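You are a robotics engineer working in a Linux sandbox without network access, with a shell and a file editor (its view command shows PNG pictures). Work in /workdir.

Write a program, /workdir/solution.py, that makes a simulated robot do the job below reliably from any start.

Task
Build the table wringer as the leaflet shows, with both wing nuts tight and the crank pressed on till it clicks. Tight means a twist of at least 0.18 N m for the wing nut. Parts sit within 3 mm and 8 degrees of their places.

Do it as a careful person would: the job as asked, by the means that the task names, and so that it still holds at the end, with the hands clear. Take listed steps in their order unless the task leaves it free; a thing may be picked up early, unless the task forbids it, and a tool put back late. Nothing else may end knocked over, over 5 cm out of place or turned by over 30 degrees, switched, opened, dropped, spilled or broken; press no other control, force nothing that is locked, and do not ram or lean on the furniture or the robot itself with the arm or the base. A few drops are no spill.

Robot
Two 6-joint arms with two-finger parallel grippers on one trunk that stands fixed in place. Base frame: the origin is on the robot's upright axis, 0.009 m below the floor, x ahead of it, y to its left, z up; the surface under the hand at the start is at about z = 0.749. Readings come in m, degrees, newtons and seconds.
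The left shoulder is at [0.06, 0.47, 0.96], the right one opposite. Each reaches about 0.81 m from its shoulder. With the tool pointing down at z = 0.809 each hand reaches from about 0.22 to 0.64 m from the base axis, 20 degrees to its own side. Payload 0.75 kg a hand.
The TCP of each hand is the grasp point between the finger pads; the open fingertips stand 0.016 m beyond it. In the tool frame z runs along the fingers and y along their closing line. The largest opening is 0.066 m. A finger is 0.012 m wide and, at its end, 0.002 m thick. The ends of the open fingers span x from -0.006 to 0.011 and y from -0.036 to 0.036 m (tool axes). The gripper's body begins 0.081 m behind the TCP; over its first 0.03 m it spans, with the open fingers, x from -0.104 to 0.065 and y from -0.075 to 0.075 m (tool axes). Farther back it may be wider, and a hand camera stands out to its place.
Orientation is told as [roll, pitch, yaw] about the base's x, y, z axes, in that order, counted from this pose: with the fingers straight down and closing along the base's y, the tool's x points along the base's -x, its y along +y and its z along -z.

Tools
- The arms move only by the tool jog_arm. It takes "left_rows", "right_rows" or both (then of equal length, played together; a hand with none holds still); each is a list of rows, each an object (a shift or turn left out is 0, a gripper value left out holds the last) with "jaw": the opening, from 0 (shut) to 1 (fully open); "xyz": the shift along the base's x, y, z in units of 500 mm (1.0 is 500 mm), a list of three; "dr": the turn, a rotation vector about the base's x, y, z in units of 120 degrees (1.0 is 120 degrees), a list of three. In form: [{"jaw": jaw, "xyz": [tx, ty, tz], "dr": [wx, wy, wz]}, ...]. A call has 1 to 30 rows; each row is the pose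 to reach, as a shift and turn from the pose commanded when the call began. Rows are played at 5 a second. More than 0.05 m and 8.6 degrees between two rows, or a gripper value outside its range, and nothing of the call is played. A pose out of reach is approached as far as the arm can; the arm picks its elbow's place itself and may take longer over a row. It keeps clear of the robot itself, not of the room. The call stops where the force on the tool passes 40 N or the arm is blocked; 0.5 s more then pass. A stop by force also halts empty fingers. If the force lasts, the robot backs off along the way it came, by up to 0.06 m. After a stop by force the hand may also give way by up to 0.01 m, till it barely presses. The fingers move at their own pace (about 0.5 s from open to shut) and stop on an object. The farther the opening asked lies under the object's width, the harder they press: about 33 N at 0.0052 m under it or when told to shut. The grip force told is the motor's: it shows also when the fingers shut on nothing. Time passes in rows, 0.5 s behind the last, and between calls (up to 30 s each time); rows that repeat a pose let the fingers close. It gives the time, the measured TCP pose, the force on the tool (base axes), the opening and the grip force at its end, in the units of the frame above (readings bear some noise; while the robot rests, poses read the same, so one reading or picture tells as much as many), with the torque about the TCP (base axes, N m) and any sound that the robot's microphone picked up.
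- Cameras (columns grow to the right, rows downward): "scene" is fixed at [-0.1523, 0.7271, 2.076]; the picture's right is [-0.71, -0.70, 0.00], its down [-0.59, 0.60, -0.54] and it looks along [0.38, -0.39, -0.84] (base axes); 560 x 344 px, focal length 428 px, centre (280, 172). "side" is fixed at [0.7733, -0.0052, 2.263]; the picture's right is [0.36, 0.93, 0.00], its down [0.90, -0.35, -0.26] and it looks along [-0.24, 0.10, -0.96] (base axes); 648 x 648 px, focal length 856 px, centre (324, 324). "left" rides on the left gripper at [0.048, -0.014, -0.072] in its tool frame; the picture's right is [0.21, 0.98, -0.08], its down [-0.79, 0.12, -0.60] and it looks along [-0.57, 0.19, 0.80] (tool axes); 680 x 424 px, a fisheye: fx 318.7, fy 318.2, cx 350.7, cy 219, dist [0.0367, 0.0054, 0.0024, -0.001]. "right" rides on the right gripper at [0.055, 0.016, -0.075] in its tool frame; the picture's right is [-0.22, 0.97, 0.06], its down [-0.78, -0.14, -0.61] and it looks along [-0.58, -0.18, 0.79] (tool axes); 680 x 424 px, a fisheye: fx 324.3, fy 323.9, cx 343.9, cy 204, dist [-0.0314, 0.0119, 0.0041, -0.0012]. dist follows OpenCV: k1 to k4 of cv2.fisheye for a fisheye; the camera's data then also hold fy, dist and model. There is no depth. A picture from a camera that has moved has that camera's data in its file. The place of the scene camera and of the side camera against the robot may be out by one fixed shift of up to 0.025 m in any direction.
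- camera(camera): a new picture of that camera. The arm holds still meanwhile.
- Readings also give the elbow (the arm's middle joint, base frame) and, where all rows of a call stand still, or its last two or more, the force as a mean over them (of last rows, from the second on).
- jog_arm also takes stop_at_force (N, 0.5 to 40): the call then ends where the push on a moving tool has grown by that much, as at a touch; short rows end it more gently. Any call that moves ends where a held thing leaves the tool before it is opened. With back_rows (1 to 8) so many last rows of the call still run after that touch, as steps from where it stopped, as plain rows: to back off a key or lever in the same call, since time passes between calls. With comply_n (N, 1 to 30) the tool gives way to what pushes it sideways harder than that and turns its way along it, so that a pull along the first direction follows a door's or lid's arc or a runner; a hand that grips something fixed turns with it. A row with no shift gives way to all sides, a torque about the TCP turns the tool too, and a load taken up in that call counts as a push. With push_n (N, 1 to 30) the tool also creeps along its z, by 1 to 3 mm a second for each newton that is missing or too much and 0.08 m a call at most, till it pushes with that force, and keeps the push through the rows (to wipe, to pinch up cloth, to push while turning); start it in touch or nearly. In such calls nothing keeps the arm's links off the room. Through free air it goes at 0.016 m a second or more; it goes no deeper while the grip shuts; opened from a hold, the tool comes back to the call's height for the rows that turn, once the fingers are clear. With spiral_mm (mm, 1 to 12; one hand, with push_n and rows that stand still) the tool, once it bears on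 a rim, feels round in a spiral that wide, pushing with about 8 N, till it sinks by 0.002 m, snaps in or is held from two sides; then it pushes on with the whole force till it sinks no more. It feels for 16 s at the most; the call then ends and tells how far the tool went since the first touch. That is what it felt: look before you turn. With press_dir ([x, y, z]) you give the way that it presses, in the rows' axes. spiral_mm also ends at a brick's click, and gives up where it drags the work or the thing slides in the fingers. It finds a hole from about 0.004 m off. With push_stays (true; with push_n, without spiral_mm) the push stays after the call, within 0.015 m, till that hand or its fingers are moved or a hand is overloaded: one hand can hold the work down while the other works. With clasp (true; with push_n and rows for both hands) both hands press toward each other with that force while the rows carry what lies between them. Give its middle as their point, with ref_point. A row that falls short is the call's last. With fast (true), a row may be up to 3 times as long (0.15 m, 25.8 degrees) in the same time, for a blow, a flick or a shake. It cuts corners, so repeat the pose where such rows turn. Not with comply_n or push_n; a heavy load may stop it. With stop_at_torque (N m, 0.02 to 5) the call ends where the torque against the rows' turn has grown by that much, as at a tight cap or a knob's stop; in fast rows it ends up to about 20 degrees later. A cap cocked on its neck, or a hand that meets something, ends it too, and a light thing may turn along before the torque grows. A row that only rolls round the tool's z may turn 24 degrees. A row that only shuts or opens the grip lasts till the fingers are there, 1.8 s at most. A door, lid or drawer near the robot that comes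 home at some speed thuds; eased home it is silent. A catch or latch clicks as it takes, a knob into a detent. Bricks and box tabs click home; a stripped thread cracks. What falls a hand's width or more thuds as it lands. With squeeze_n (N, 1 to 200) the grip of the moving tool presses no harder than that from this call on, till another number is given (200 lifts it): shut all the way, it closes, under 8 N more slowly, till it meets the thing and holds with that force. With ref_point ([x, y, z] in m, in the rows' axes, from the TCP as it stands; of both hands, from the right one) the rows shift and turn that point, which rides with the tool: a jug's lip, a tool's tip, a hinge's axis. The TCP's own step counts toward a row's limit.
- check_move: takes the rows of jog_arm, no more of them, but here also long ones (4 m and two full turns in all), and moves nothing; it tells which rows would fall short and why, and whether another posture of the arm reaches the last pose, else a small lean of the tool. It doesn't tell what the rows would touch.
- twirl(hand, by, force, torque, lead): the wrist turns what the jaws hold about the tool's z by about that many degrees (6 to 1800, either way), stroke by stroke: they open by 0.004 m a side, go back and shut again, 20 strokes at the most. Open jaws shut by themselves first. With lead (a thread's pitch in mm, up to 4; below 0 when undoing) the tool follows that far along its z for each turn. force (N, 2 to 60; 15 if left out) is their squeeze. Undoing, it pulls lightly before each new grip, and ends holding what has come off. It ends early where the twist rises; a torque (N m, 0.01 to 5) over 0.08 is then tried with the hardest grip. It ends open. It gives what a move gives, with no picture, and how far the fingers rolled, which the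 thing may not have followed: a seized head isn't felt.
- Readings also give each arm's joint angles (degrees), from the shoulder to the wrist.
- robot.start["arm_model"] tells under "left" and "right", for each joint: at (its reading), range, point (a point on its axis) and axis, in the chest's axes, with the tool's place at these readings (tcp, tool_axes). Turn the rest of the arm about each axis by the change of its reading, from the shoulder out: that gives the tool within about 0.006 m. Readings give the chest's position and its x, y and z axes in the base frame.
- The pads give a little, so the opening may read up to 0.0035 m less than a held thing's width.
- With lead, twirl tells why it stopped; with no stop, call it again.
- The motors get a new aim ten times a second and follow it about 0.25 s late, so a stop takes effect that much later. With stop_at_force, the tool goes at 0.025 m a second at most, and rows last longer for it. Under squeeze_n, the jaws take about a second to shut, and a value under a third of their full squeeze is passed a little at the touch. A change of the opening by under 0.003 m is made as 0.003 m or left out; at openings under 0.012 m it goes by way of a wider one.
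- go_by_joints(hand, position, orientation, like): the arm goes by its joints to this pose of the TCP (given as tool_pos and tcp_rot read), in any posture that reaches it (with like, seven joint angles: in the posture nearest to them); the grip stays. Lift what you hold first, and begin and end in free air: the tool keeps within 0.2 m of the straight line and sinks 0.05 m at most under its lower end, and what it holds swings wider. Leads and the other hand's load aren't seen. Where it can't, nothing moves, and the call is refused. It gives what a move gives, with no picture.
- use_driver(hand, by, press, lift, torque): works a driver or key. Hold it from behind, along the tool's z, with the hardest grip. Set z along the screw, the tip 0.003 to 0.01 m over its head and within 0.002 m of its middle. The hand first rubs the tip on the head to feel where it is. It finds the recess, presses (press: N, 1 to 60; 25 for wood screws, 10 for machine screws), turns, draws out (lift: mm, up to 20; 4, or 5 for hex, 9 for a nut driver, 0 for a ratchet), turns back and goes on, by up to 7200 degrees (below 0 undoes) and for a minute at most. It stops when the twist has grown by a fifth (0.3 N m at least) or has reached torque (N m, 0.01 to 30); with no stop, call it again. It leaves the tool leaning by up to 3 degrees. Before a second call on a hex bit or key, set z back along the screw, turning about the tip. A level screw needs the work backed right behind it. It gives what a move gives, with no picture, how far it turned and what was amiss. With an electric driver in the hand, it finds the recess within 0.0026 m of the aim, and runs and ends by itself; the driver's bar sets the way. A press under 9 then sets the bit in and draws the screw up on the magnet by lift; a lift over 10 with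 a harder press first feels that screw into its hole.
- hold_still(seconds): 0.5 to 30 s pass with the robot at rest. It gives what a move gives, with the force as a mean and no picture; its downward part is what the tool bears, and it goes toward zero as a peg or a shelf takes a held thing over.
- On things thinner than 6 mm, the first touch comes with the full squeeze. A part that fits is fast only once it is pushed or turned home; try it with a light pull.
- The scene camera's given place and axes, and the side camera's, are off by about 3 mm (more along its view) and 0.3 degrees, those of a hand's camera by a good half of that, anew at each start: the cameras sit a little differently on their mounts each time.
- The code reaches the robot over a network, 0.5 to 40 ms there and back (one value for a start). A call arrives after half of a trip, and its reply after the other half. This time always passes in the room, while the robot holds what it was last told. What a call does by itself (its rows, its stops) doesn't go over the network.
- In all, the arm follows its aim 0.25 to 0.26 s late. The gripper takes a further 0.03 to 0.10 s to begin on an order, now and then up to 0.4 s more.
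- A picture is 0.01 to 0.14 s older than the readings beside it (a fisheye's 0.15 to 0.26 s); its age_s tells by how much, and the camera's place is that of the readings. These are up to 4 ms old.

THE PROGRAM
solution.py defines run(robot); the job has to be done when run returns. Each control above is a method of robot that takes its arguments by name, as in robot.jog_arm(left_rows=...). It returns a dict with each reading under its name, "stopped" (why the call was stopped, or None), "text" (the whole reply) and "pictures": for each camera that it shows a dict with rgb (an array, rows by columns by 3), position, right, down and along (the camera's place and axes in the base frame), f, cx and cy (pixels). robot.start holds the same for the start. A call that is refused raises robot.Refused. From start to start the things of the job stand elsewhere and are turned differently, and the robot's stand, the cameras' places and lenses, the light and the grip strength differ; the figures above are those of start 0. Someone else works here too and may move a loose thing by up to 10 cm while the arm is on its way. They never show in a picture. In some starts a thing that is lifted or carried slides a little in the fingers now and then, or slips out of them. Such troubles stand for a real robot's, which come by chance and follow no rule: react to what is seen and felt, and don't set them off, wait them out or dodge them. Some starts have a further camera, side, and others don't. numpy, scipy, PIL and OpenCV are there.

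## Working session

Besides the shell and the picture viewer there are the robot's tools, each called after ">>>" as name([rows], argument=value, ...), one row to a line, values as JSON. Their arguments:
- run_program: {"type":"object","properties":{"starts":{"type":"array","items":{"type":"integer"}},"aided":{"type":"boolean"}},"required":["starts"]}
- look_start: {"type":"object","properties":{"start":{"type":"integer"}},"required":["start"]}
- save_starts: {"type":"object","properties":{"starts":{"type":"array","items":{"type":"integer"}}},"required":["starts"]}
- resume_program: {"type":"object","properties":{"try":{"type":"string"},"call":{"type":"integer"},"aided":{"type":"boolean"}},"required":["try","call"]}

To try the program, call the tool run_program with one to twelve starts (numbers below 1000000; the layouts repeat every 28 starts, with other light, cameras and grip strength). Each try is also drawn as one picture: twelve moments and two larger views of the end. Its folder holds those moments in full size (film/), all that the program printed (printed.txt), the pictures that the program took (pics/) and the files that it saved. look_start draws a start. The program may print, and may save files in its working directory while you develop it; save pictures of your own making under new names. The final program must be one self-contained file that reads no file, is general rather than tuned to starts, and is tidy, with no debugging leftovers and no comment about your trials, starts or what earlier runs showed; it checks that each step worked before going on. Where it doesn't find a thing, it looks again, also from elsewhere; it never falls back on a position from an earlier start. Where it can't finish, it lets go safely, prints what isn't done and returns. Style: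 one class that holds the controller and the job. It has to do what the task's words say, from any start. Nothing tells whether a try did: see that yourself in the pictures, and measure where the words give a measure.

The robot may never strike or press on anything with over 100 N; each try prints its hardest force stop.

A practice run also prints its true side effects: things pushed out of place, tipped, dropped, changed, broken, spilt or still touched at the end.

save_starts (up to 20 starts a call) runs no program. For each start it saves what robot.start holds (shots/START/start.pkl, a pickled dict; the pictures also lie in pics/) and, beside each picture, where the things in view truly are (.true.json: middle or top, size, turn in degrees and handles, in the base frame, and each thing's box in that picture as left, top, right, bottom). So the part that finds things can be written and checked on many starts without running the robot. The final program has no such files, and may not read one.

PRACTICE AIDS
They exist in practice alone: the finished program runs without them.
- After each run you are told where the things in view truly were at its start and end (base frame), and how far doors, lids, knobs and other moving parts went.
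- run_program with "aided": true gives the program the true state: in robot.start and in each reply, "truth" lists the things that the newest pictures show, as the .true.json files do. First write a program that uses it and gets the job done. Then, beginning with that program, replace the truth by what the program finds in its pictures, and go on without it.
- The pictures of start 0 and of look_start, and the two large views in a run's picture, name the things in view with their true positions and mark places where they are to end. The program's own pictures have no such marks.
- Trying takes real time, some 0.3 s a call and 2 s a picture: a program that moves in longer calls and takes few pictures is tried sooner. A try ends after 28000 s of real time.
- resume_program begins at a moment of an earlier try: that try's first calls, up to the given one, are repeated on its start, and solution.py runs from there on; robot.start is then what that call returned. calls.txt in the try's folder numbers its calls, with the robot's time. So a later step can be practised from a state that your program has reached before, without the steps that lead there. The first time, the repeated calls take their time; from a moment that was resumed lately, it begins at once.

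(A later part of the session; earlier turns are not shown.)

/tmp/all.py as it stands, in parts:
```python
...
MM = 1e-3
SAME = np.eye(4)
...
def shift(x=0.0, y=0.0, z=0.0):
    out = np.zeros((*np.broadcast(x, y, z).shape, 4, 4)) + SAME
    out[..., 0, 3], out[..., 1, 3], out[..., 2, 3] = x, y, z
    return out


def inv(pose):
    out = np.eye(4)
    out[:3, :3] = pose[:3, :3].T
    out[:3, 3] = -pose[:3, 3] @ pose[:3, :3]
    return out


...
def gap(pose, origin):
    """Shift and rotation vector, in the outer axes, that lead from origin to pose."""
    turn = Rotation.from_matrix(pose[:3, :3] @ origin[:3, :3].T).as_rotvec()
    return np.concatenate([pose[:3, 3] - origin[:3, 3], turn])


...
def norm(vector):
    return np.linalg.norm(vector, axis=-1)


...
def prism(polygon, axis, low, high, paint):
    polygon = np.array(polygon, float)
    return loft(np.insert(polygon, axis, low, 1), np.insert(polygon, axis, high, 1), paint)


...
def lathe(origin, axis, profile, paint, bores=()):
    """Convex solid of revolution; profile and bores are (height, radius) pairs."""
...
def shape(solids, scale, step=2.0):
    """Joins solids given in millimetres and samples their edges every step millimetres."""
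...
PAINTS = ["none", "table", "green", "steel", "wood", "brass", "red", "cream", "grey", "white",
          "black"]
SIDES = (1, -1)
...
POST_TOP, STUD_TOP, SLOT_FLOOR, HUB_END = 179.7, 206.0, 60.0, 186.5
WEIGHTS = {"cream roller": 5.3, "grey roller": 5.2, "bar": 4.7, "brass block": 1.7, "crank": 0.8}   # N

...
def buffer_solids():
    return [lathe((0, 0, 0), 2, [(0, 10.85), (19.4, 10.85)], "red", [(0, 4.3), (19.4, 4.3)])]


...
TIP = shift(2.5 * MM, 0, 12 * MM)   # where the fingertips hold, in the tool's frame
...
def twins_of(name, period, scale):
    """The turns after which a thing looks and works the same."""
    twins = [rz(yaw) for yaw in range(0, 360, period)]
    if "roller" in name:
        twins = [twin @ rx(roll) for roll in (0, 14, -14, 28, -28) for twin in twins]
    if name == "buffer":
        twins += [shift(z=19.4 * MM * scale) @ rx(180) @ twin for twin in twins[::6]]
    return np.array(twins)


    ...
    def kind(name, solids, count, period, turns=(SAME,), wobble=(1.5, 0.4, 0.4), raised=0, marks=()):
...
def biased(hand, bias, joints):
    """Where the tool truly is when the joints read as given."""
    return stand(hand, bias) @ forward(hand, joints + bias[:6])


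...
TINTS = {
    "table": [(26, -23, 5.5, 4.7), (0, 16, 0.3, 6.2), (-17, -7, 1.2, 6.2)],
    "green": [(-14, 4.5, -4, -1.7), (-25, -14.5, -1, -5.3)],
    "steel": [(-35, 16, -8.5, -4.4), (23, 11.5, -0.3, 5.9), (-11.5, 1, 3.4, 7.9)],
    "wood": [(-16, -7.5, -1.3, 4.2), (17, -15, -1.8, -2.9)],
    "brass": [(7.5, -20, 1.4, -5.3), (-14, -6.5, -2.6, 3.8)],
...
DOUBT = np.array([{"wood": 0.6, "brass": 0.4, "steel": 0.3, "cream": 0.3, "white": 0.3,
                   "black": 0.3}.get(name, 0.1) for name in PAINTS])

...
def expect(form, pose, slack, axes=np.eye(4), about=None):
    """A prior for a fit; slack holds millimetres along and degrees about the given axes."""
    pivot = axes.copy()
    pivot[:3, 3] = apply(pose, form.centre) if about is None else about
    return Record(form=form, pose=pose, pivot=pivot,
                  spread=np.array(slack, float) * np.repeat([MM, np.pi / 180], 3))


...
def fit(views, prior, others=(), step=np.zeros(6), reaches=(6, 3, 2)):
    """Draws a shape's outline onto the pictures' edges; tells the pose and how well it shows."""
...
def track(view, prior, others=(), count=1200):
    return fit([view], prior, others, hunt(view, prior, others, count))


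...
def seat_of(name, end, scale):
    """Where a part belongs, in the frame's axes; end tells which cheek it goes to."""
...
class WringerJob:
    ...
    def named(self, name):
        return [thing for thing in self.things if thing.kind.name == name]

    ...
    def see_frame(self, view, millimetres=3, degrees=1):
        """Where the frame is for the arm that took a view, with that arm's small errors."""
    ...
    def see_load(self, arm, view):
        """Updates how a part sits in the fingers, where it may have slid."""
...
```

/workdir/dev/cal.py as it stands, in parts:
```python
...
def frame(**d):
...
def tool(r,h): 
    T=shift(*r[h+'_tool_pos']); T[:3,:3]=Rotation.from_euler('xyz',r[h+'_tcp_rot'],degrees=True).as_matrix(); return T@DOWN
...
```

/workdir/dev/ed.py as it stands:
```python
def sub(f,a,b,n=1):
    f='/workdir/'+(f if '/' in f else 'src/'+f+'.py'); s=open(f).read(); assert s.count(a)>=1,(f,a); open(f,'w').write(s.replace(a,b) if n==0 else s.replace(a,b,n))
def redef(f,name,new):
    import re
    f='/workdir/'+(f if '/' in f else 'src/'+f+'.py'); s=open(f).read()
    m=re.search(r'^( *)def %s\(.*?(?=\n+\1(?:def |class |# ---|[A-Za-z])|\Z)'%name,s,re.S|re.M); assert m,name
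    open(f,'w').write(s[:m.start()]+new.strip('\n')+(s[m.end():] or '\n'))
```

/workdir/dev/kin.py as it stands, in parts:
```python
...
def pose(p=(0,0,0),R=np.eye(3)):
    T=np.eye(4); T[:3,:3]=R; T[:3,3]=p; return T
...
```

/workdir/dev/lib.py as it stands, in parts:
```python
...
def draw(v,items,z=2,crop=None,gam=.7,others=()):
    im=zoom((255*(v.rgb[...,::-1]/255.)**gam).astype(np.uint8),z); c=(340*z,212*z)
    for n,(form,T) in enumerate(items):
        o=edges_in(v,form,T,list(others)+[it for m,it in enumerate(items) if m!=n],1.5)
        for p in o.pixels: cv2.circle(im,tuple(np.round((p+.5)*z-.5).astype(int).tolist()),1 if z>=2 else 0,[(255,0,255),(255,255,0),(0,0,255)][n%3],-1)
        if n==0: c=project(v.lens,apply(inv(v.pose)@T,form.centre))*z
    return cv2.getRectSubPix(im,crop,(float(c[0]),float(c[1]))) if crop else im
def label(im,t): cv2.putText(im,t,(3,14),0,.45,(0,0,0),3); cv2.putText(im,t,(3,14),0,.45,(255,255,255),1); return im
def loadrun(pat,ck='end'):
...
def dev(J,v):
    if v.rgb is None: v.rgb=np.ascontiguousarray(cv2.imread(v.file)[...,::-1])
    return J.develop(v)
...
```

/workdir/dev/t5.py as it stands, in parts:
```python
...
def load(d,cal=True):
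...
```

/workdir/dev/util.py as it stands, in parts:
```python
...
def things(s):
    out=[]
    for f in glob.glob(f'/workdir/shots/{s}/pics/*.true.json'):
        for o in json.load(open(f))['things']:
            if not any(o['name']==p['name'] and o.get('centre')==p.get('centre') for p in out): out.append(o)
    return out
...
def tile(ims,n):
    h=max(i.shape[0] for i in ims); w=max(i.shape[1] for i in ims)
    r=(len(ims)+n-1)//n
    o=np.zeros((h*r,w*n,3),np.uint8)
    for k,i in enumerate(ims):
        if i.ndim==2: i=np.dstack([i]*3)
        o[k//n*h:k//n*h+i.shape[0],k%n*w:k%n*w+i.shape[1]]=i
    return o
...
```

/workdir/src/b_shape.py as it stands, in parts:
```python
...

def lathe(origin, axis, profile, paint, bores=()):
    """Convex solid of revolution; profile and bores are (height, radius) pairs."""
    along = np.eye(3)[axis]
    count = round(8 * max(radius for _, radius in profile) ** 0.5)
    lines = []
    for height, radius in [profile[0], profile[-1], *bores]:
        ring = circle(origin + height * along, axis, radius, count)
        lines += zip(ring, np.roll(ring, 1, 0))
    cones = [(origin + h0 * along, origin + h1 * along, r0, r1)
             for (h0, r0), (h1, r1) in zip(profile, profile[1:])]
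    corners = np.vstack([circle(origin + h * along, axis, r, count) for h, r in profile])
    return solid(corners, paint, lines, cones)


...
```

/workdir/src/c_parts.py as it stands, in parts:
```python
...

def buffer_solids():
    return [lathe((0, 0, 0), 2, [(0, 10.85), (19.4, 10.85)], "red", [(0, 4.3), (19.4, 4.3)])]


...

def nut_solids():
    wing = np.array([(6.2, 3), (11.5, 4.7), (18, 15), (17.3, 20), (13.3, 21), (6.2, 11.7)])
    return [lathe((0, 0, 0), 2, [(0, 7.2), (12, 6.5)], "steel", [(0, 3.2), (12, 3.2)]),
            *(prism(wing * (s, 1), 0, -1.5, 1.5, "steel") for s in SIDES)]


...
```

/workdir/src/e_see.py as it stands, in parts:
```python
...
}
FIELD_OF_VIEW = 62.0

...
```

View /tmp/t.jpg

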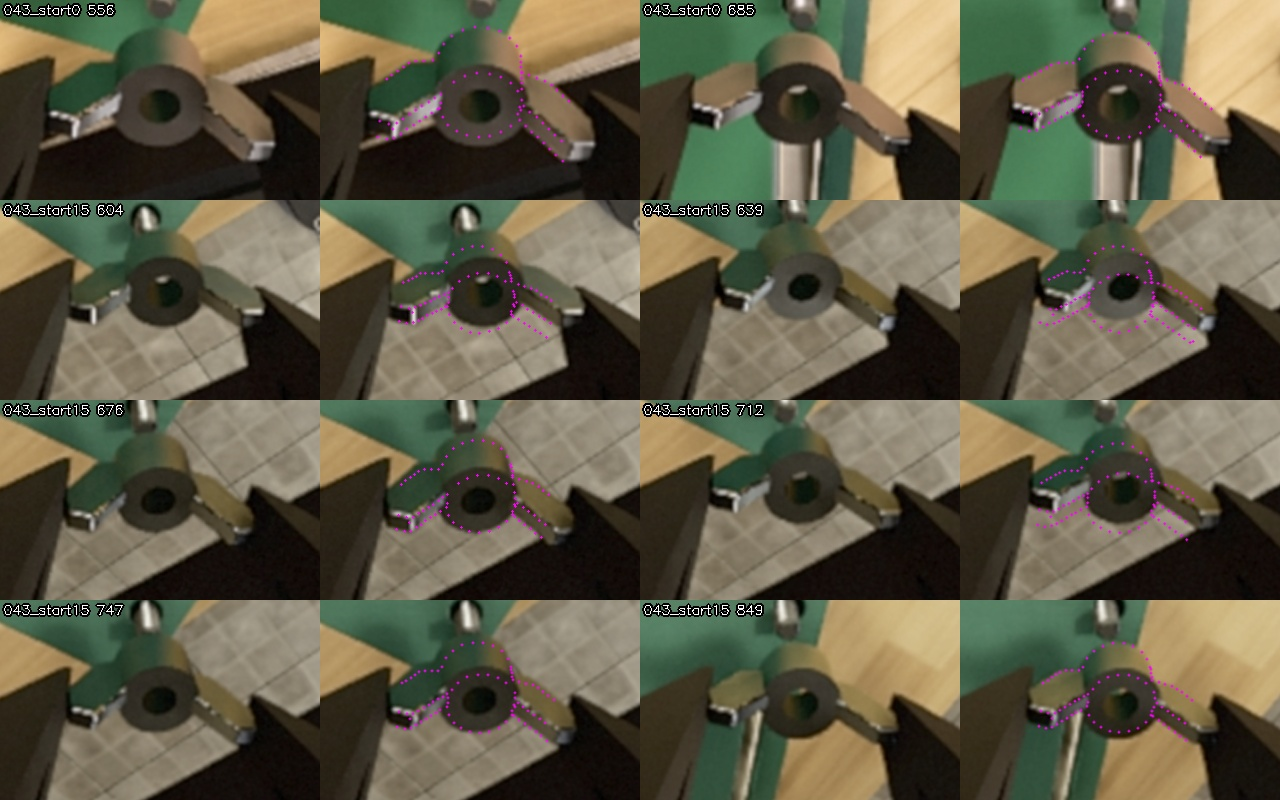

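```bash
cd /workdir/dev && sed -n '/^def lying/,$p' ../src/f_find.py | head -150
```

```text
def lying(kind, pose, millimetres, degrees):
    """A prior for a thing that lies about at a pose."""
    along = pose[:3, 0] if abs(pose[2, 0]) < 0.7 else pose[:3, 2]
    return expect(kind.form, pose, (millimetres, millimetres, *kind.wobble, degrees),
                  rz(heading(along)))


def nearest_twin(kind, pose, former):
    twins = pose @ kind.twins
    return twins[(twins[:, :3, :3] * former[:3, :3]).sum((1, 2)).argmax()]


def find_large(views, kind, lie, spots, yaws, others):
    """Poses among the spots in which a large thing shows by both its paints and its edges."""
    finds = []
    for guess in sweep(views, kind.form, lie, spots, yaws, 3):
        near = best_views(views, kind.form, guess.pose, others, 3)
        if near:
            pose = track(near[0], lying(kind, guess.pose, 10, 2.5), others).pose
            found = fit(near, lying(kind, pose, 10, 2.5), others, reaches=(10, 6, 4))
            finds.append(Record(kind=kind, pose=found.pose, score=guess.score + found.score))
    return finds


def marks_shown(view, kind, pose, others):
    """How much of a thing's marks a view shows, and could show, as it lies and end for end."""
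    pose, shown = fit([view], lying(kind, pose, 4, 1), others).pose, np.zeros((2, 2))
    slides = np.mgrid[-2:3, -2:3].reshape(2, -1, 1).transpose(1, 2, 0)
    for i, turned in enumerate((pose, pose @ rz(180))):
        edge = edges_in(view, kind.marks, turned, [(kind.form, turned), *others], 1.5)
        if len(edge.pixels) > 5:
            shown[:, i] = support(view, edge, edge.pixels + slides, 1.2).sum(1).max(), len(edge.pixels)
    return shown


def mosaic(views, spots, others=()):
    """The logarithm of the colours at spots of the table's plane, and where any view shows them."""
    total = weights = 0.0
    for view in views:
        pixels, shown = unhidden(view, spots, others)
        weight = (shown / norm(spots - view.pose[:3, 3]) ** 6)[..., None]
        total, weights = total + weight * sample(view.rgb, pixels), weights + weight
    return np.log(total / (weights + 1e-9) + 8).astype(np.float32), weights[..., 0] > 0


def find_table(views, centre, height):
    """The table's rectangle, by its straight edges round a spot near its middle."""
    step, halves = 0.005, np.array([110, 200])
    cells = np.dstack(np.mgrid[-halves[0]:halves[0] + 1, -halves[1]:halves[1] + 1])
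    plan, shown = mosaic(views, np.insert(centre[:2] + cells * step, 2, height, 2))
    shown = cv2.erode(np.float32(shown & (plan[..., 1] > 3.9)), np.ones((5, 5)))
    plan = blur(plan, 1) @ np.float32([[3, 0, 0], [-3, -3, 1], [0, 3, 0]])
    best = Record(score=-1)
    for yaw in np.arange(-12, 12.1, 0.5):
        pixels = (cells @ rz(yaw)[:2, :2].T + halves)[..., ::-1]
        image, weight = sample(plan, pixels), sample(shown, pixels)[..., None]
        score, middle = 0, []
        for axis, size in enumerate(np.round(TABLE_SIZE / step).astype(int)):
            slope = np.moveaxis(np.gradient(image, axis=axis) * weight, axis, 0)[:, 60:-60]
            lines = norm(np.median(slope, 1)) ** 0.7
            pairs = lines[size:] + lines[:-size]
            score += pairs.max()
            middle.append((pairs.argmax() + size / 2 - halves[axis]) * step)
        if score > best.score:
            best = Record(score=score, pose=shift(*centre[:2], height) @ rz(yaw) @ shift(*middle))
    return best.pose


TABLE_SIZE = np.array([0.7, 1.395])


def within(points, plot, margin=0.035):
    """Tells which points lie over the table, whose middle is at plot."""
    return (np.abs(apply(inv(plot), points)[..., :2]) < TABLE_SIZE / 2 - margin).all(-1)


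def tint_within(views, plot):
    """The middling colour of the table in a camera's views."""
    spots, found = grid(0.02, plot[2, 3]), []
    spots = spots[within(spots, plot)]
    for view in views:
        pixels, shown = unhidden(view, spots[norm(spots - view.pose[:3, 3]) < 0.6], ())
        found.append(sample(colours(view.rgb), pixels)[shown > 0])
    found = np.vstack(found)
    return np.median(found[norm((found - np.median(found, 0)) * [3, 3, 1]) < 0.5], 0)


def find_clutter(views, spots, plot, others):
    """Things on the table that are not of the kit, each taken for a tall drum."""
    plan, shown = mosaic(views, spots, others)
    shown &= within(spots, plot @ shift(0.04), -0.03)
    covered = np.uint8(shown & (plan[..., 0] < np.median(plan[shown][:, 0]) - 0.6))
    rims = cv2.findContours(covered, cv2.RETR_EXTERNAL, cv2.CHAIN_APPROX_SIMPLE)[0]
    cv2.drawContours(covered, rims, -1, 1, cv2.FILLED)
    depth, drums = cv2.distanceTransform(covered, cv2.DIST_L2, 5) * norm(spots[0, 1] - spots[0, 0]), []
    while depth.max() > 0.03:
        spot, radius = spots[np.unravel_index(depth.argmax(), depth.shape)], depth.max() + 0.005
        form = shape([lathe((0, 0, 0), 2, [(0, radius / MM), (90, radius / MM)], "black")], 1.0, 10)
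        drums.append(Record(kind=Record(name="clutter", form=form, small=False, marks=None), pose=shift(*spot)))
        depth[norm(spots - spot) < radius + 0.03] = 0
    return drums


def unhidden(view, points, others):
    """Pixels of points, and one for each that the view shows, else zero."""
    back = inv(view.pose)
    seen = apply(back, points)
    pixels = project(view.lens, seen)
    shown = sample(view.clear, pixels) > 0.9
    bodies = [(form, back @ pose) for form, pose in others]
    shown[shown] = cast_all(bodies, unit(seen[shown]))[0] > norm(seen[shown])
    return pixels, shown.astype(np.float32)


def busy_spots(views, spots, plot, others):
    """The spots of a grid that show edges running all ways, as small parts do; plainest first."""
    total, weights = 0.0, 0.02
    for view in views:
        height, width = view.clear.shape
        beams = rays(view.lens, np.dstack(np.meshgrid(np.arange(1.5, width, 4), np.arange(1.5, height, 4))))
        beams, eye = beams @ view.pose[:3, :3].T, view.pose[:3, 3]
        floor = eye + beams * (plot[2, 3] - eye[2]) / np.minimum(beams[..., 2:], -0.05)
        free = unhidden(view, floor, others)[1] * within(floor, plot, 0)
        free = cv2.erode(cv2.resize(free, (width, height)), np.ones((7, 7))) > 0.9
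        image = np.log(blur(view.rgb.astype(np.float32), 1) + 20)
        gy, gx = np.gradient(image, axis=(0, 1))
        gain = free / (norm(gx) ** 2 + norm(gy) ** 2 + 0.008)
        size = 0.011 * view.lens.fx / (eye[2] - plot[2, 3] + 0.05)
        xx, yy, xy = (blur((a * b).sum(2) * gain, size) for a, b in ((gx, gx), (gy, gy), (gx, gy)))
        pixels, shown = unhidden(view, spots + [0, 0, 0.01], others)
        weight = blur(shown, 1.5) ** 2 * (0.4 / norm(spots - eye)) ** 4
        total = total + weight * sample(xx + yy - np.hypot(xx - yy, 2 * xy), pixels)
        weights = weights + weight
    score = total / weights
    peaks = (score == cv2.dilate(score, np.ones((9, 9)))) & (score > 0.02)
    return spots[peaks][np.argsort(-score[peaks])]


def shading(form, pose, eye, beams):
    """Four layers that a shape's picture is made of: its top, itself, its shadow and the ground."""
    beams, size = beams.reshape(-1, 3) @ pose[:3, :3], beams.shape[:2]
    far, higher = (cast(form, apply(inv(pose), eye + [0, 0, up]), beams)[0].reshape(size)
                   for up in (0, 1e-4))
    top, whole = (blur(np.float32(mask), 0.8) for mask in (higher > far + 0.9e-4, far < 9))
    return np.array([top, whole, blur(whole, 3) * (1 - whole), np.ones_like(whole)])


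def resemblance(view, kinds, lies, spot, others):
    """How much of what a view shows round a spot each small kind explains, in each lie and yaw."""
    size, slide, step = 38, 13, 1.7 * MM
```

```bash
cd /workdir/dev && sed -n '/^def resemblance/,$p' ../src/f_find.py | tail -n +3; python - <<'E'
from ed import *
sub('c_parts','''          "black"]''','''          "black", "mirror", "bore"]''')
sub('e_see','''"black": 0.3}.get''','''"black": 0.3, "mirror": 0.8, "bore": 1}.get''')
E
cat > n1.py <<'E'
from lib import *
def solids(p):
    r0,r1,h,b,t,z0,x1,z1,x2,z2,x3,z3,x4,z4,z5=p
    wing=np.array([(6.2,z0),(x1,z1),(x2,z2),(x3,z3),(x4,z4),(6.2,z5)])
    return [lathe((0,0,0),2,[(0,r0),(h,r1)],"mirror"),lathe((0,0,0),2,[(-.05,b),(h+.05,b)],"bore"),*(prism(wing*(s,1),0,-t,t,"mirror") for s in SIDES)]
p=np.array([7.5,7.5,12,3.3,1.5,3,11.5,4.7,18,15,17.3,20,13.3,21,11.7])
S=[]
for r in ('043_start0','043_start15','043_start33','043_start35','043_start28'):
    J,V,seen=loadrun(r); last=-99
    for v in V:
        if v.load=='wing nut' and v.n-last>12 and abs(v.width/J.scale-.035)<.003:
            last=v.n; dev(J,v); tool=biased(v.hand,J.arms[v.hand].bias,v.joints); S.append(Record(v=v,tips=tool@TIP,pose=tool@v.hold,k=J.scale,r=r))
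forms=lambda p:{k:shape(solids(p),k,1.5) for k in {s.k for s in S}}
F=forms(p)
for s in S:
    f=track(s.v,expect(F[s.k],s.pose,(3,1,3,3,9,3),s.tips,s.tips[:3,3]),(),3000); s.pose=f.pose; s.score=f.score
print(len(S),np.array([s.score for s in S])); print(np.array([s.v.width/s.k*1e3 for s in S])); S=sorted(S,key=lambda s:-s.score)[:16]
def ev(p,keep=False):
    F=forms(p); t=0
    for s in S:
        f=fit([s.v],expect(F[s.k],s.pose,(2,1,2,3,5,3),s.tips,s.tips[:3,3]),reaches=(3,2)); t+=f.score
        if keep: s.pose=f.pose
    return t/len(S)
for st in (.6,.6,.3,.3):
    best=ev(p,True); best=ev(p)
    for i in range(len(p)):
        if i==8: continue
        for d in (st,-st):
            q=p.copy(); q[i]+=d*(.4 if i in(0,1,3,4) else 1); e=ev(q)
            if e>best: best,p=e,q; break
    print(round(best,3),p)
F=forms(p); ev(p,True)
print(np.array([gap(inv(s.tips)@s.pose@shift(z=.015*s.k),SAME)[:3]*1e3 for s in S]).T)
cv2.imwrite('/tmp/t.jpg',tile([draw(s.v,[(F[s.k],s.pose)],z=3,crop=(420,260)) for s in S[::2][:6]],3))
E
time python n1.py
```

```text
    size, slide, step = 38, 13, 1.7 * MM
    eye, centre, wide = view.pose[:3, 3], spot + [0, 0, 0.012], (size + 2 * slide,) * 2
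    across = unit(np.cross(centre - eye, [1, 0, 0]))
    axes = np.array([across, np.cross(unit(centre - eye), across)]) * step
    beams = unit(centre + (np.dstack(np.indices(wide)) - (wide[0] - 1) / 2) @ axes - eye)
    pixels, weight = unhidden(view, eye + beams * (spot[2] - eye[2]) / beams[..., 2:], others)
    weight = cv2.erode(weight, np.ones((3, 3)))
    patch = np.moveaxis(sample(colours(view.rgb, 1.2), pixels) * [3, 3, 1], 2, 0)
    patch -= (patch * weight).sum((1, 2), keepdims=True) / (weight.sum() + 1e-6)

    def slid(layers, images):
        sums = np.fft.irfft2(np.fft.rfft2(layers, wide).conj() * np.fft.rfft2(images * weight))
        return np.moveaxis(sums[..., :2 * slide + 1, :2 * slide + 1], (-2, -1), (0, 1))

    variance = slid(np.ones((size, size)), np.square(patch).sum(0)) + 0.004 * size ** 2
    finds = []
    for kind, lie in ((kind, lie) for kind in kinds for lie in kind.lies[:lies]):
        odds = odds_at(view, pixels, kind.form.paints[0])
        period = kind.period if abs(lie[2, 2]) > 0.99 else 360
        for yaw in range(0, period * int((weight * odds).sum() > 15), 15):
            pose = shift(*spot) @ rz(yaw) @ lie
            layers = shading(kind.form, pose, eye, beams[slide:-slide, slide:-slide])
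            shared = slid(layers[:, None], patch)
            factors = np.linalg.solve(slid(layers[:, None] * layers, 1) + np.eye(4), shared)
            score = ((factors * shared).sum((2, 3)) / variance
                     * np.sqrt(0.01 + np.abs(slid(layers[1], odds)) / layers[1].sum()))
            beam = centre + (np.array(divmod(score.argmax(), 2 * slide + 1)) - slide) @ axes - eye
            place = eye + beam * (centre[2] - eye[2]) / beam[2]
            finds.append(Record(kind=kind, pose=shift(*(place - centre)) @ pose, score=score.max()))
    return sorted(finds, key=lambda found: -found.score)


def identify(view, kinds, lies, spot, others):
    """The small things that may lie near a spot of a close view, the likeliest first."""
    guesses, finds = resemblance(view, kinds, lies, spot, others), []
    if guesses and norm((middle(guesses[0]) - spot)[:2]) > 0.016:
        guesses = resemblance(view, kinds, lies, np.append(middle(guesses[0])[:2], spot[2]), others)
    for kind in kinds:
        for guess in [guess for guess in guesses if guess.kind is kind][:2 + lies]:
            if guess.score > 0.4 * guesses[0].score:
                found = track(view, lying(kind, guess.pose, 2, 7), others, 300)
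                finds.append(Record(kind=kind, pose=found.pose, score=found.score * guess.score ** 0.5))
    return sorted(finds, key=lambda found: -found.score)
33 [0.46 0.45 0.42 0.42 0.42 0.37 0.35 0.43 0.38 0.31 0.27 0.45 0.4  0.37 0.43 0.43 0.38 0.38 0.4  0.34 0.37 0.35 0.33 0.38 0.3  0.38 0.42 0.4  0.35 0.37 0.4  0.32 0.45]
[34.72 34.72 34.72 34.42 34.27 34.06 34.27 34.27 34.49 34.27 34.27 34.27 34.27 34.27 34.27 34.27 34.27 34.27 34.41 34.41 34.41 34.41 34.41 34.41 34.41 34.59 34.59 34.59 34.59 34.59 34.59 34.59 34.5 ]
0.45 [ 7.26  7.5  12.    3.3   1.74  3.   10.9   4.7  18.   15.   17.3  20.   13.3  21.   11.7 ]
0.454 [ 7.26  7.5  12.    3.3   1.74  2.4  11.5   4.7  18.   15.6  17.9  19.4  13.3  21.   11.1 ]
0.463 [ 7.38  7.62 12.    3.3   1.86  2.7  11.5   4.7  18.   15.6  18.2  19.7  13.3  21.   11.4 ]
0.468 [ 7.5   7.62 12.    3.3   1.86  2.4  11.5   5.   18.   15.6  17.9  19.7  13.3  20.7  11.4 ]
[[ 1.25  2.    1.81  0.67  3.29  4.11  3.44  2.87 -0.34  2.96 -0.07  0.55  2.67  1.01  1.79  1.84]
 [-0.23 -0.69 -0.56 -0.31 -0.7  -0.73 -0.6   0.59 -0.28 -0.56 -0.01 -0.53 -0.77 -0.54 -0.57 -0.64]
 [-1.82 -4.39 -4.66 -3.17 -3.33 -2.2  -3.3  -4.19 -2.19 -0.62 -0.89 -2.64 -4.14 -1.6  -2.38 -5.53]]
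real	0m18.674s
user	0m18.223s
sys	0m0.881s
```

View /tmp/t.jpg

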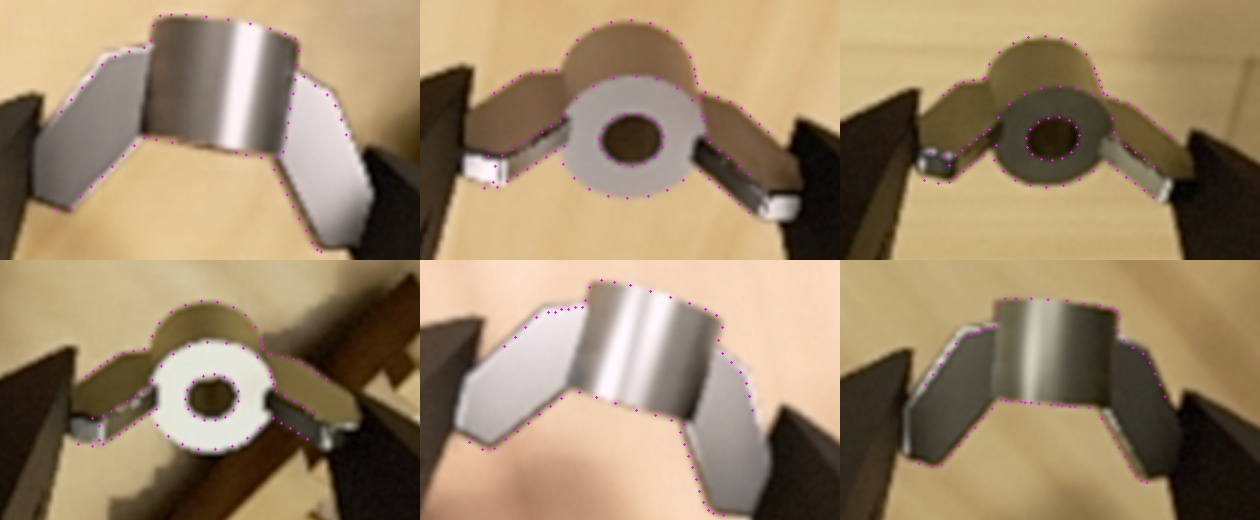

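```bash
cd /workdir/dev && cat tv.py; python - <<'E'
from lib import *
for s in (0,15,37):
    T=things(s); k=[o for o in T if 'frame' in o['name']][0]['size'][0]/.31
    print(s,round(k,3),[(o['name'][:9],(np.array(o['size'])/k*1e3).round(1).tolist()) for o in T if 'nut' in o['name'] or 'buffer' in o['name']])
for r in ('0','35'):
    J,V,seen=loadrun('043_start'+r); print(J.scale,[o for n,x in seen for o in x if 'nut' in o['name']][-1])
E
```

```text
# tv.py RUN n1 n2 .. : held part by vision vs truth, in the frame's axes
from lib import *
from p1 import TN
WringerJob.trace=lambda *a:None
J,V,seen=loadrun(sys.argv[1]); S=dict(seen); np.set_printoptions(precision=1)
N=sys.argv[2:]
if not N[0].isdigit(): N=[l.split()[0] for l in open(J.dir+'/out.txt') if 'lineup '+N[0].strip('.') in l][:int(N[1])]
for n in map(int,N):
    v=dev(J,[v for v in V if v.n==n][0])
    for t,(_,p) in zip(J.things,v.things): t.pose=p
    a=J.arms[v.hand]; a.tool=biased(a.name,a.bias,v.joints); a.hold=v.hold; a.load=min((t for t in J.named(v.load) if t.pose is not None),key=lambda t:norm((t.pose-a.tool@a.hold)[:3,3]))
    try: J.see_load(a,v); b=J.see_frame(v)
    except Setback: continue
    f=[o for m,x in seen if m<=n for o in x if 'frame' in o['name']][-1]; F=shift(*f['centre'][:2],f['foot_top_z'][0])@rz(heading(J.frame.pose[:3,0]))
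    B=np.array([o['centre'] for m,x in seen for o in x if ('bearing' in o['name'] or 'brass' in o['name'])]); B=apply(inv(F),B); B=B[(abs(B[:,1])<.008)&(abs(abs(B[:,0])-.135*J.scale)<.004)&(B[:,2]>.05)&(B[:,2]<.16*J.scale)]
    if len(B): F=F@rz(np.degrees(np.mean([(B[m,1]/B[m,0]).mean() for m in (B[:,0]>0,B[:,0]<0) if m.any()])))
    c=apply(inv(b),middle(a.load)); O=[o for o in S[n] if [w for k,w in TN.items() if k in o['name']][:1]==[v.load]]
    if not O: continue
    o=min(O,key=lambda o:norm(apply(inv(F),np.array(o['centre']))-c))
    e=apply(inv(F),np.array(o['centre']))-c
    print(n,v.load[:4],'tool',(inv(a.tool)@b)[:3,:3]@e*1e3,'hold',(a.hold@shift(*a.load.kind.form.centre))[:3,3]*1e3,'err',e*1e3,'tilt',o['tilt'],'%.0f'%angle(a.load.pose[:3,2],[0,0,1])); continue
    print(n,'est',c*1e3,'true-est',(apply(inv(F),np.array(o['centre']))-c)*1e3,'tilt',o['tilt'],'%.0f'%angle(a.load.pose[:3,2],[0,0,1]),'yaw',o['yaw'],'%.0f'%heading(a.load.pose[:3,0]),'fr',f['yaw'],'%.1f'%heading(J.frame.pose[:3,0]),[(apply(inv(F),np.array(o['centre']))*1e3) for o in S[n] if 'cream' in o['name'] and v.load=='crank'])
0 0.997 [('red rubbe', [21.1, 21.1, 19.1]), ('red rubbe', [21.1, 21.1, 19.1]), ('wing nut', [14.0, 36.1, 21.1]), ('wing nut', [14.0, 36.1, 21.1])]
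15 0.929 [('red rubbe', [21.5, 21.5, 19.4]), ('red rubbe', [21.5, 21.5, 19.4]), ('wing nut', [14.0, 35.5, 21.5]), ('wing nut', [14.0, 35.5, 21.5])]
37 1.071 [('red rubbe', [21.5, 21.5, 19.6]), ('red rubbe', [21.5, 21.5, 19.6]), ('wing nut', [14.0, 36.4, 20.5]), ('wing nut', [14.0, 36.4, 20.5])]
0.9936655104536564 {'name': 'wing nut', 'centre': [0.333, 0.454, 0.952], 'size': [0.014, 0.036, 0.021], 'yaw': -165.0, 'tilt': 0, 'foot_top_z': [0.942, 0.963]}
0.9308752237877765 {'name': 'wing nut', 'centre': [0.503, 0.505, 0.924], 'size': [0.013, 0.034, 0.02], 'yaw': -91.0, 'tilt': 0, 'foot_top_z': [0.914, 0.934]}
```

```bash
cd /workdir/dev && python - <<'E'
from ed import *
sub('e_see','''FIELD_OF_VIEW = 62.0''','''TINTS["mirror"] = TINTS["steel"]
FIELD_OF_VIEW = 62.0''')
redef('c_parts','nut_solids','''
def nut_solids():
    wing = np.array([(6.2, 2.5), (11.5, 5), (18, 15.5), (17.8, 19.7), (13.3, 20.8), (6.2, 11.4)])
    return [*tube(7.5, 3.3, 12, "mirror"), *(prism(wing * (s, 1), 0, -1.8, 1.8, "mirror") for s in SIDES)]
''')
redef('c_parts','buffer_solids','''
def tube(radius, bore, height, paint):
    return [lathe((0, 0, 0), 2, [(0, radius), (height, radius)], paint),
            lathe((0, 0, 0), 2, [(-0.05, bore), (height + 0.05, bore)], "bore")]
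''')
sub('c_parts','buffer_solids()','tube(10.85, 4.3, 19.4, "red")')
sub('b_shape','''def lathe(origin, axis, profile, paint, bores=()):
    """Convex solid of revolution; profile and bores are (height, radius) pairs."""''','''def lathe(origin, axis, profile, paint):
    """Convex solid of revolution; its profile is made of (height, radius) pairs."""''')
sub('b_shape','[profile[0], profile[-1], *bores]','(profile[0], profile[-1])')
E
python tv.py 043_start15 wing 12; python tv.py 043_start0 wing 3;  python tv.py 043_start35 wing 3; python tv.py 043_start0 buf 3;python tv.py 043_start35 buf 3; python tv.py 043_start15 buf 3; python tv.py 043_start15 bra 3;python tv.py 043_start0 bra 2
```

```text
604 wing tool [ 1.3 -0.8  1.1] hold [ 4.2  0.3 16. ] err [-0.9 -1.4 -1. ] tilt 4 1
639 wing tool [ 2.1 -1.7 -0.6] hold [ 3.1 -0.6 19. ] err [-1.3 -2.3  0.7] tilt 11 1
641 wing tool [ 2.6 -1.6 -1.5] hold [ 2.8 -0.5 19.4] err [-1.9 -2.4  1.5] tilt 11 1
648 wing tool [ 1.3 -0.8  0.6] hold [ 6.2 -0.3 16.5] err [-0.9 -1.2 -0.6] tilt 9 5
650 wing tool [ 1.9 -1.8 -0.4] hold [ 5.8 -0.1 17.2] err [-1.1 -2.4  0.5] tilt 9 3
652 wing tool [ 0.3 -0.7  3.1] hold [ 7.8 -0.9 13.4] err [-0.3 -0.8 -3. ] tilt 12 9
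659 wing tool [-0.1 -0.5  3. ] hold [ 8.4 -0.9 13.5] err [-0.1 -0.5 -2.9] tilt 20 17
676 wing tool [ 0.4 -0.5  1.7] hold [ 3.8 -0.5 14. ] err [-0.2 -0.6 -1.7] tilt 5 2
693 wing tool [0.2 0.1 2.2] hold [ 4.5 -0.3 13.4] err [-0.2  0.  -2.2] tilt 4 4
712 wing tool [ 0.2 -0.3  2.2] hold [ 5.1 -0.4 14.6] err [-0.  -0.3 -2.2] tilt 4 2
730 wing tool [ 1.1 -1.3  1.6] hold [ 5.6 -0.5 16.6] err [-0.5 -1.6 -1.7] tilt 7 1
747 wing tool [ 0.7 -1.3  1.7] hold [ 5.  -0.5 15.1] err [-0.2 -1.5 -1.7] tilt 6 3
556 wing tool [-3.8  1.2  3.5] hold [ 4.7 -0.4 12.2] err [ 4.1  1.9 -2.9] tilt 3 3
559 wing tool [-3.2  1.7  3.7] hold [ 4.5 -0.4 12.5] err [ 3.4  2.3 -3. ] tilt 5 4
685 wing tool [-2.6  0.3  0.9] hold [ 5.1 -0.2 17.5] err [ 2.7 -0.2 -0.6] tilt 3 3
633 wing tool [-2.8 -0.5  3.5] hold [ 3.5 -0.1 14.5] err [ 0.9  2.7 -3.4] tilt 5 4
636 wing tool [-3.5 -1.   4.9] hold [ 3.6 -0.2 14.2] err [ 1.7  3.5 -4.8] tilt 5 5
762 wing tool [-2.7  0.6  2.5] hold [ 4.  -0.3 14.1] err [ 1.5  2.4 -2.4] tilt 4 3
446 buff tool [ 0.6 -0.1  0.2] hold [-0.2 -0.3 17.4] err [-0.1  0.6 -0.2] tilt 0 1
448 buff tool [-1.2  1.1  1.7] hold [ 0.6 -0.4 16.3] err [ 1.1 -1.1 -1.7] tilt 1 5
488 buff tool [4.5 0.4 5. ] hold [ 2.5 -0.  16.6] err [-0.4 -5.8 -3.5] tilt 1 1
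382 buff tool [0.8 0.3 1.9] hold [ 2.5 -0.3  9. ] err [ 0.4  0.8 -1.9] tilt 1 0
385 buff tool [-0.6  0.4  1.5] hold [ 2.6 -0.4  8.9] err [ 0.4 -0.5 -1.5] tilt 0 1
387 buff tool [-0.4  0.8  1.6] hold [ 2.4 -0.4  9. ] err [ 0.8 -0.4 -1.6] tilt 0 1
488 buff tool [-1.9 -0.2  2.5] hold [ 0.1 -0.5 13.9] err [-0.3 -1.3 -2.9] tilt 2 4
490 buff tool [-1.8  0.   3.9] hold [ 1.1 -0.9 12.6] err [-0.  -0.8 -4.2] tilt 1 4
532 buff tool [-0.6  0.7  0.5] hold [ 0.2 -0.3 18.2] err [ 0.7 -0.7 -0.3] tilt 0 1
449 bras tool [4.9 0.5 4.9] hold [ 1.5  0.1 13.2] err [-0.5 -6.1 -3.3] tilt 2 1
386 bras tool [ 1.3 -0.1  1.2] hold [ 3.4 -0.1  8.2] err [ 0.  -1.7 -0.3] tilt 1 1
388 bras tool [ 2.1 -0.2  2.6] hold [ 3.4 -0.1  8.3] err [ 0.2 -3.2 -1.2] tilt 1 1
```

```bash
cd /workdir/runs && for f in $(grep -l "left the tool" 0[2-4]*/out.txt); do d=$(dirname $f); for n in $(grep "STOP.*left the tool" $f | awk '{print $1}'); do echo -n "$d $n row$(grep "^ *$n .*STOP" $f | sed 's/.*in row \([0-9]*\).*/\1/') "; awk -v n=$n '$1<=n && /LEG/{l=$4" "$5" "$NF} END{printf "%s ", l}' $f; grep "^$n " $d/moves.txt | cut -d' ' -f2-4; done; done; ls -d 0[2-4]*/out.txt | wc -l; grep -c LEG 0[2-4]*/out.txt | cut -d: -f2 | paste -sd+ | bc
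```

```text
022_start48 870 row1  line main 1
043_start15 856 row3 wing left seat withdraw start_nut 3
043_start33 585 row3 wing left seat withdraw start_nut 3
043_start33 597 row4 wing left odd withdraw advance 4
34bash: bc: command not found
```

```bash
cd /workdir/runs && for f in 0[2-4]*/out.txt; do d=$(dirname $f); for n in $(grep "TEXT.*thud" $f | awk '{print $1}'); do echo -n "$d $n "; awk -v n=$n '$1<=n && /LEG/{l=$4" "$5" "$NF} $1>=n && /SETBACK/ && !s{s=$0} END{printf "%s |%s| ", l, s}' $f; grep "^$n " $d/moves.txt | cut -d' ' -f2-4 | tr '\n' ' '; echo; done; done | cut -c1-140; cat 0[2-4]*/out.txt | grep -c LEG; awk '$1>=300 && $1<=311' 043_start0/out.txt | cut -c1-110;  awk '$1>=400 && $1<=440' 043_start7/out.txt | cut -c1-110 | grep -v "frame f" | head -40
```

```text
043_start0 861 crank left seat | 872 1284 SETBACK it is not seen at its seat| 
043_start28 521 buffe left seat | 522  742 SETBACK it is not where it was| travel grasp 4 
043_start37 319 bar left 743.7] | 319  498 SETBACK the arm was stopped on its way| travel grasp 32 
238
 300  435   lying cream s41 w32 n102 [ 0.2  0.5  0.6 -0.1  0.   0. ] 
 301  437   grasp cream [ 0.9  0.1 -0.3  0.1  0.1 -0.2] 
 304  439   load cream s31 w27 n75 [-0.4  0.1 -0.   0.1  0.5  0.1] dw -0.8
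 306  446   load cream s31 w30 n74 [-0.2 -0.  -0.1 -0.   0.1 -0. ] dw -0.8
 306  446   frame frame s11 w21 n9 [-0.   0.2 -0.2  0.   0.   0. ] 
 306  446 SETBACK the frame is not where it was
 309  452   down cream [ 1.  -0.5  0.3  0.1  0.  -0.1] 
 311  454 LEG cream left cost 0.3 at [492.4 535.1 768.1] tilt 20 seat
 400  556   seated brass s39 w22 n77 [-1.  -0.3  0.1  0.1 -0.8  0.2] 
 400  556   SEAT brass [-0.5  1.   0.3 -1.1 -0.3  0.2] [-0.1  1.  -2.7] tilt 2 yaw 78.0 z [0.847, 0.891]
 400  556 == checkpoint buff1 cpu 65
 400  556 LEG buffe right cost 5.8 at [ 328.6 -277.3  743.4] tilt 15 [309.   26.9 733.3]
 403  561   lying buffe s45 w44 n48 [0.9 0.4 1.1 0.  0.  0.9] 
 405  563   lying buffe s62 w62 n59 [-1.1  0.8  3.1  0.1  0.2 -0. ] 
 406  565   grasp buffe [ 0.6  0.2  0.2 -0.   0.1 -0.1] 
 409  568   load buffe s62 w64 n49 [0.6 0.5 2.3 0.1 0.3 0.1] dw -0.4
 411  572   load buffe s43 w41 n47 [ 0.1  0.  -0.2  0.1 -0.1  0.1] dw -0.4
 413  575   down buffe [ 3.1  3.1  6.8  0.7 -0.3 -0.1] 
 415  578 LEG buffe left cost 0.5 at [309.   26.9 742.1] tilt 0 seat
 418  585   lying buffe s40 w43 n57 [ 4.4  3.4  1.6 -0.2  0.2 14.5] 
 420  587   lying buffe s38 w32 n75 [-0.3 -0.4  1.4 -0.1  0.1 -0.1] 
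 421  588   grasp buffe [ 0.5  0.8  0.6  0.4  0.  -0.1] 
 424  592   load buffe s59 w61 n44 [ 1.1 -0.4 -4.1  0.4 -0.7 -0. ] dw -1.0
 426  598   load buffe s45 w42 n45 [ 0.  -0.  -0.2  0.2 -0.1  0. ] dw -1.0
 426  598   lineup buffe [ 0.1  1.6 12.6  0.4  0.1 -0. ] 
 428  599   load buffe s39 w37 n43 [-0.1 -0.1  0.   0.  -0.1 -0. ] dw -1.0
 428  599   lineup buffe [ 0.5  0.1  2.9 -0.3 -0.   0. ] 
 429  602   lower 2 buffe [ 0.8 -1.   9.6 -0.7 -0.1  0. ] 
 431  603   load buffe s39 w39 n42 [-0.  -0.   0.  -0.1  0.1  0. ] dw -1.0
 431  603   lineup buffe [ 0.6  0.2 -2.   0.4 -0.1  0. ] 
 432  605   lower 2 buffe [-0.6 -1.3  9.2 -0.7  0.1  0.2] 
 434  607   load buffe s33 w34 n35 [ 0.  -0.  -0.   0.1  0.2 -0. ] dw -1.0
 434  607   lineup buffe [-2.7  0.9 -0.6  0.   0.4 -0. ] 
 436  608   load buffe s39 w39 n42 [-0.2  0.1  0.2 -0.2 -0.2  0. ] dw -1.0
 436  608   lineup buffe [ 1.1  0.8  2.8 -0.2 -0.2  0. ] 
 437  611   lower 2 buffe [ 0.2 -1.   9.6 -0.9 -0.2  0. ] 
 439  612   load buffe s34 w34 n37 [ 0.1 -0.1 -0.1  0.2  0.3 -0. ] dw -1.0
 439  612   lineup buffe [ 1.4 -0.4 -1.7  0.5  0.3 -0. ] 
 440  615   lower 2 buffe [ 1.1 -1.1  9.2 -0.6 -0.4  0. ] 
```

```bash
cd /workdir/dev && python - <<'E'
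from ed import *
sub('c_parts','tube(10.85, 4.3, 19.4, "red")','tube(11, 4.3, 19.5, "red")')
sub('c_parts','shift(z=19.4 * MM','shift(z=19.5 * MM')
redef('c_parts','nut_solids','''
def nut_solids():
    wing = np.array([(6.3, 2.5), (11.7, 5), (18.3, 15.8), (18.1, 20), (13.5, 21.2), (6.3, 11.6)])
    return [*tube(7.65, 3.35, 12.2, "mirror"), *(prism(wing * (s, 1), 0, -1.8, 1.8, "mirror") for s in SIDES)]
''')
from lib import *
ims=[]
for r,n in (('7',426),('7',428),('7',439),('28',None),('35',385),('0',448)):
    J,V,seen=loadrun('043_start'+r); n=n or [int(l.split()[0]) for l in open(J.dir+'/out.txt') if 'lineup buf' in l][1]
    v=dev(J,[v for v in V if v.n==n][0])
    for t,(_,p) in zip(J.things,v.things): t.pose=p; t.seated=False
    a=J.arms[v.hand]; a.tool=biased(a.name,a.bias,v.joints); a.hold=v.hold; a.load=min((t for t in J.named(v.load) if t.pose is not None),key=lambda t:norm((t.pose-a.tool@a.hold)[:3,3])); J.see_load(a,v); b=J.see_frame(v)
    ims.append(label(draw(v,[(a.load.kind.form,a.load.pose),(J.kinds['brass block'].form,b@seat_of('brass block',a.load.end,J.scale)),(J.frame.kind.form,b)],z=2,crop=(420,400)),r+' %d'%n))
cv2.imwrite('/tmp/t.jpg',tile(ims,3))
E
```

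```text
(no output)
```

View /tmp/t.jpg

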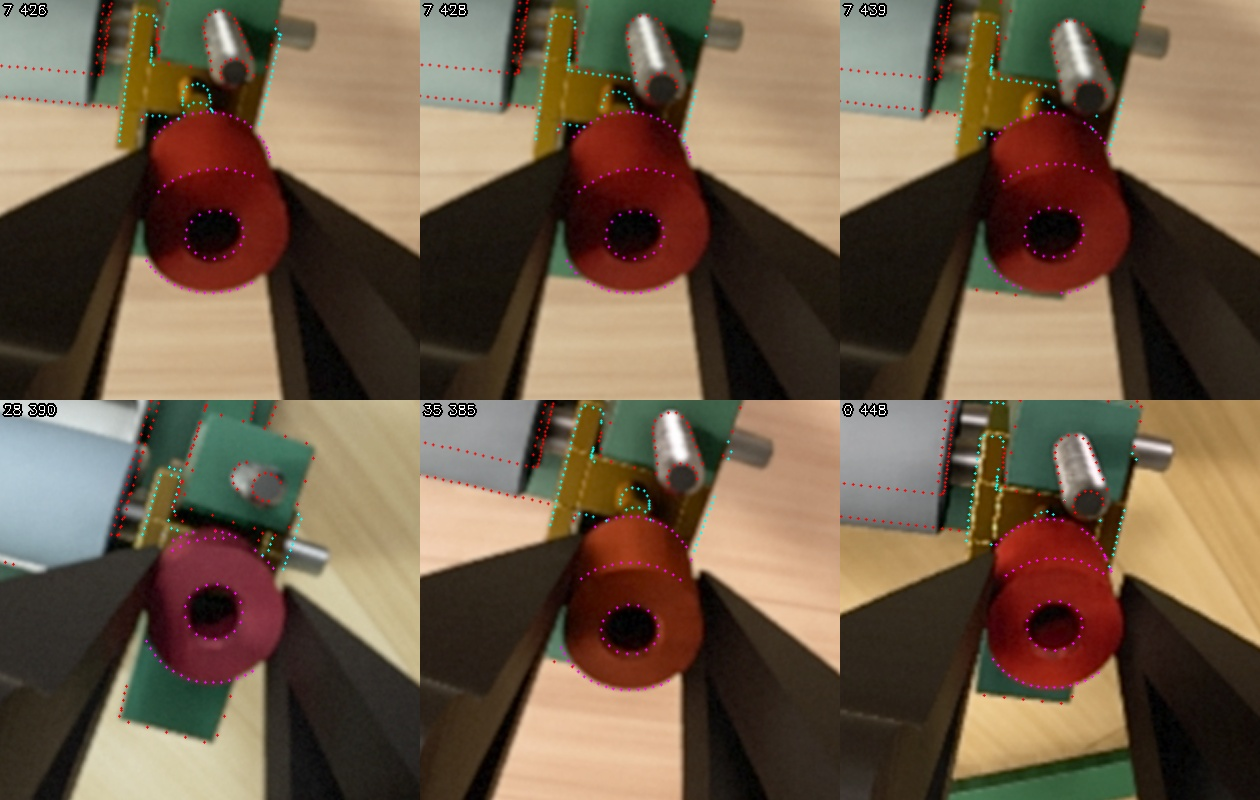

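```bash
cd /workdir/runs && awk '$1>=204 && $1<=250' 043_start15/out.txt | cut -c1-120 | grep -v "frame f" | head -22; echo; awk '$1>=300 && $1<=322' 043_start37/out.txt | cut -c1-130 | tail -9; grep -E "^31[6-9] " 043_start37/moves.txt | sed 's/eq.*q \[/q [/; s/lag.*//'; echo; n=$(grep "STOP" 043_start28/out.txt | head -1 | awk '{print $1}'); awk -v n=$n '$1>=n-8 && $1<=n+3' 043_start28/out.txt | cut -c1-130
```

```text
 204  297   seated beari s36 w17 n48 [ 0.1  0.3  0.2 -0.   0.1 -0.2] 
 204  297   SEAT beari [ 0.3 -0.4  0.6  0.1 -0.1 -0.3] [ 0.  -0.9 -0.1] tilt 0 yaw -63.0 z [0.789, 0.807]
 204  297 == checkpoint bear-1 cpu 47
 204  297 LEG beari right cost 9.2 at [ 556.  -342.2  745.8] tilt 15 [333.5  85.5 733.9]
 207  304   lying beari s19 w19 n149 [-22.3  -1.7  13.  -19.2  87.9   0.2] 
 207  304 SETBACK it has moved
 209  308 LEG beari right cost 40.6 at [ 542.9 -342.   749.7] tilt 0 [ 528.4 -374.9  749.7]
 211  310   lying beari s23 w23 n133 [ 10.    2.5   2.9 -17.9  88.2  -1.6] 
 211  310 SETBACK it has moved
 213  313 LEG beari right cost 44.2 at [ 543.8 -341.5  743.3] tilt 48 [ 485.4 -428.3  748.3]
 215  317   lying beari s42 w34 n104 [ 11.1  -1.1 -19.5 176.5  34.5   0.1] 
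 215  317 SETBACK it has moved
 217  319 LEG beari right cost 9.2 at [ 554.9 -342.6  743.2] tilt 15 [333.5  85.5 733.9]
 219  323   lying beari s19 w18 n164 [ -7.8   1.   15.4  18.6 -88.    0.1] 
 219  323 SETBACK it has moved
 221  326 LEG beari right cost 40.5 at [ 538.  -343.5  749.7] tilt 0 [ 528.4 -374.9  749.7]
 223  328   lying beari s22 w22 n138 [ -3.1  -0.3   2.6  17.1 -88.4  -1.4] 
 223  328 SETBACK it has moved
 225  332 LEG beari right cost 45.7 at [ 544.  -341.9  743.2] tilt 48 [ 485.4 -428.3  748.3]
 227  335   lying beari s42 w36 n102 [ 10.9  -0.4 -19.3 176.5  34.2   0.2] 
 227  335 SETBACK it has moved
 229  338 LEG beari right cost 10.6 at [ 554.9 -342.3  743.3] tilt 15 [333.5  85.5 733.9]

 312  484   STOP jog_arm stopped in row 5 (left hand): the arm was blocked; the commanded pose is now the measured one
 312  484 SETBACK the arm was stopped on its way
 313  486   STOP jog_arm stopped in row 6 (left hand): the arm was blocked; the commanded pose is now the measured one
 315  490   STOP jog_arm stopped in row 6 (left hand): the force on the tool passed its limit at 40 N (the readings are from after
 317  494   STOP jog_arm stopped in row 6 (left hand): the force on the tool passed its limit at 40 N (the readings are from after
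 318  496 LEG bar left cost 9.0 at [600.2 384.3 755.8] tilt 15 [349.6 710.5 743.7]
 319  498   STOP jog_arm stopped in row 2 (left hand): the force on the tool passed its limit at 40 N (the readings are from after
 319  498   TEXT heard: thud
 319  498 SETBACK the arm was stopped on its way
317 travel put_down 22 dq [ 38.1 -24.6  62.6  23.8 -49.4 122.8] q [  -2.1   54.1   35.   -20.7  117.3 -104.6] 
319 travel grasp 32 dq [  0.8  -1.5  12.8   2.1 -34.1 195.9] q [  -1.7   54.1   36.   -20.4  115.4 -104.8] 

  47   88   lying wing  s26 w25 n68 [ 0.3  1.6 -0.6  1.2 -1.1  1.9] 
  49   90   lying wing  s30 w31 n73 [-1.3  0.2 -0.4  1.8 -3.7 -0.7] 
  53   94   grasp wing  [ 0.6  2.5  3.6  0.4 -0.8 -0.7] 
  54   95   STOP jog_arm stopped in row 1 (left hand): the force on the tool passed its limit at 60 N (the readings are from after
  55   96 SETBACK it is not held as it should be
```

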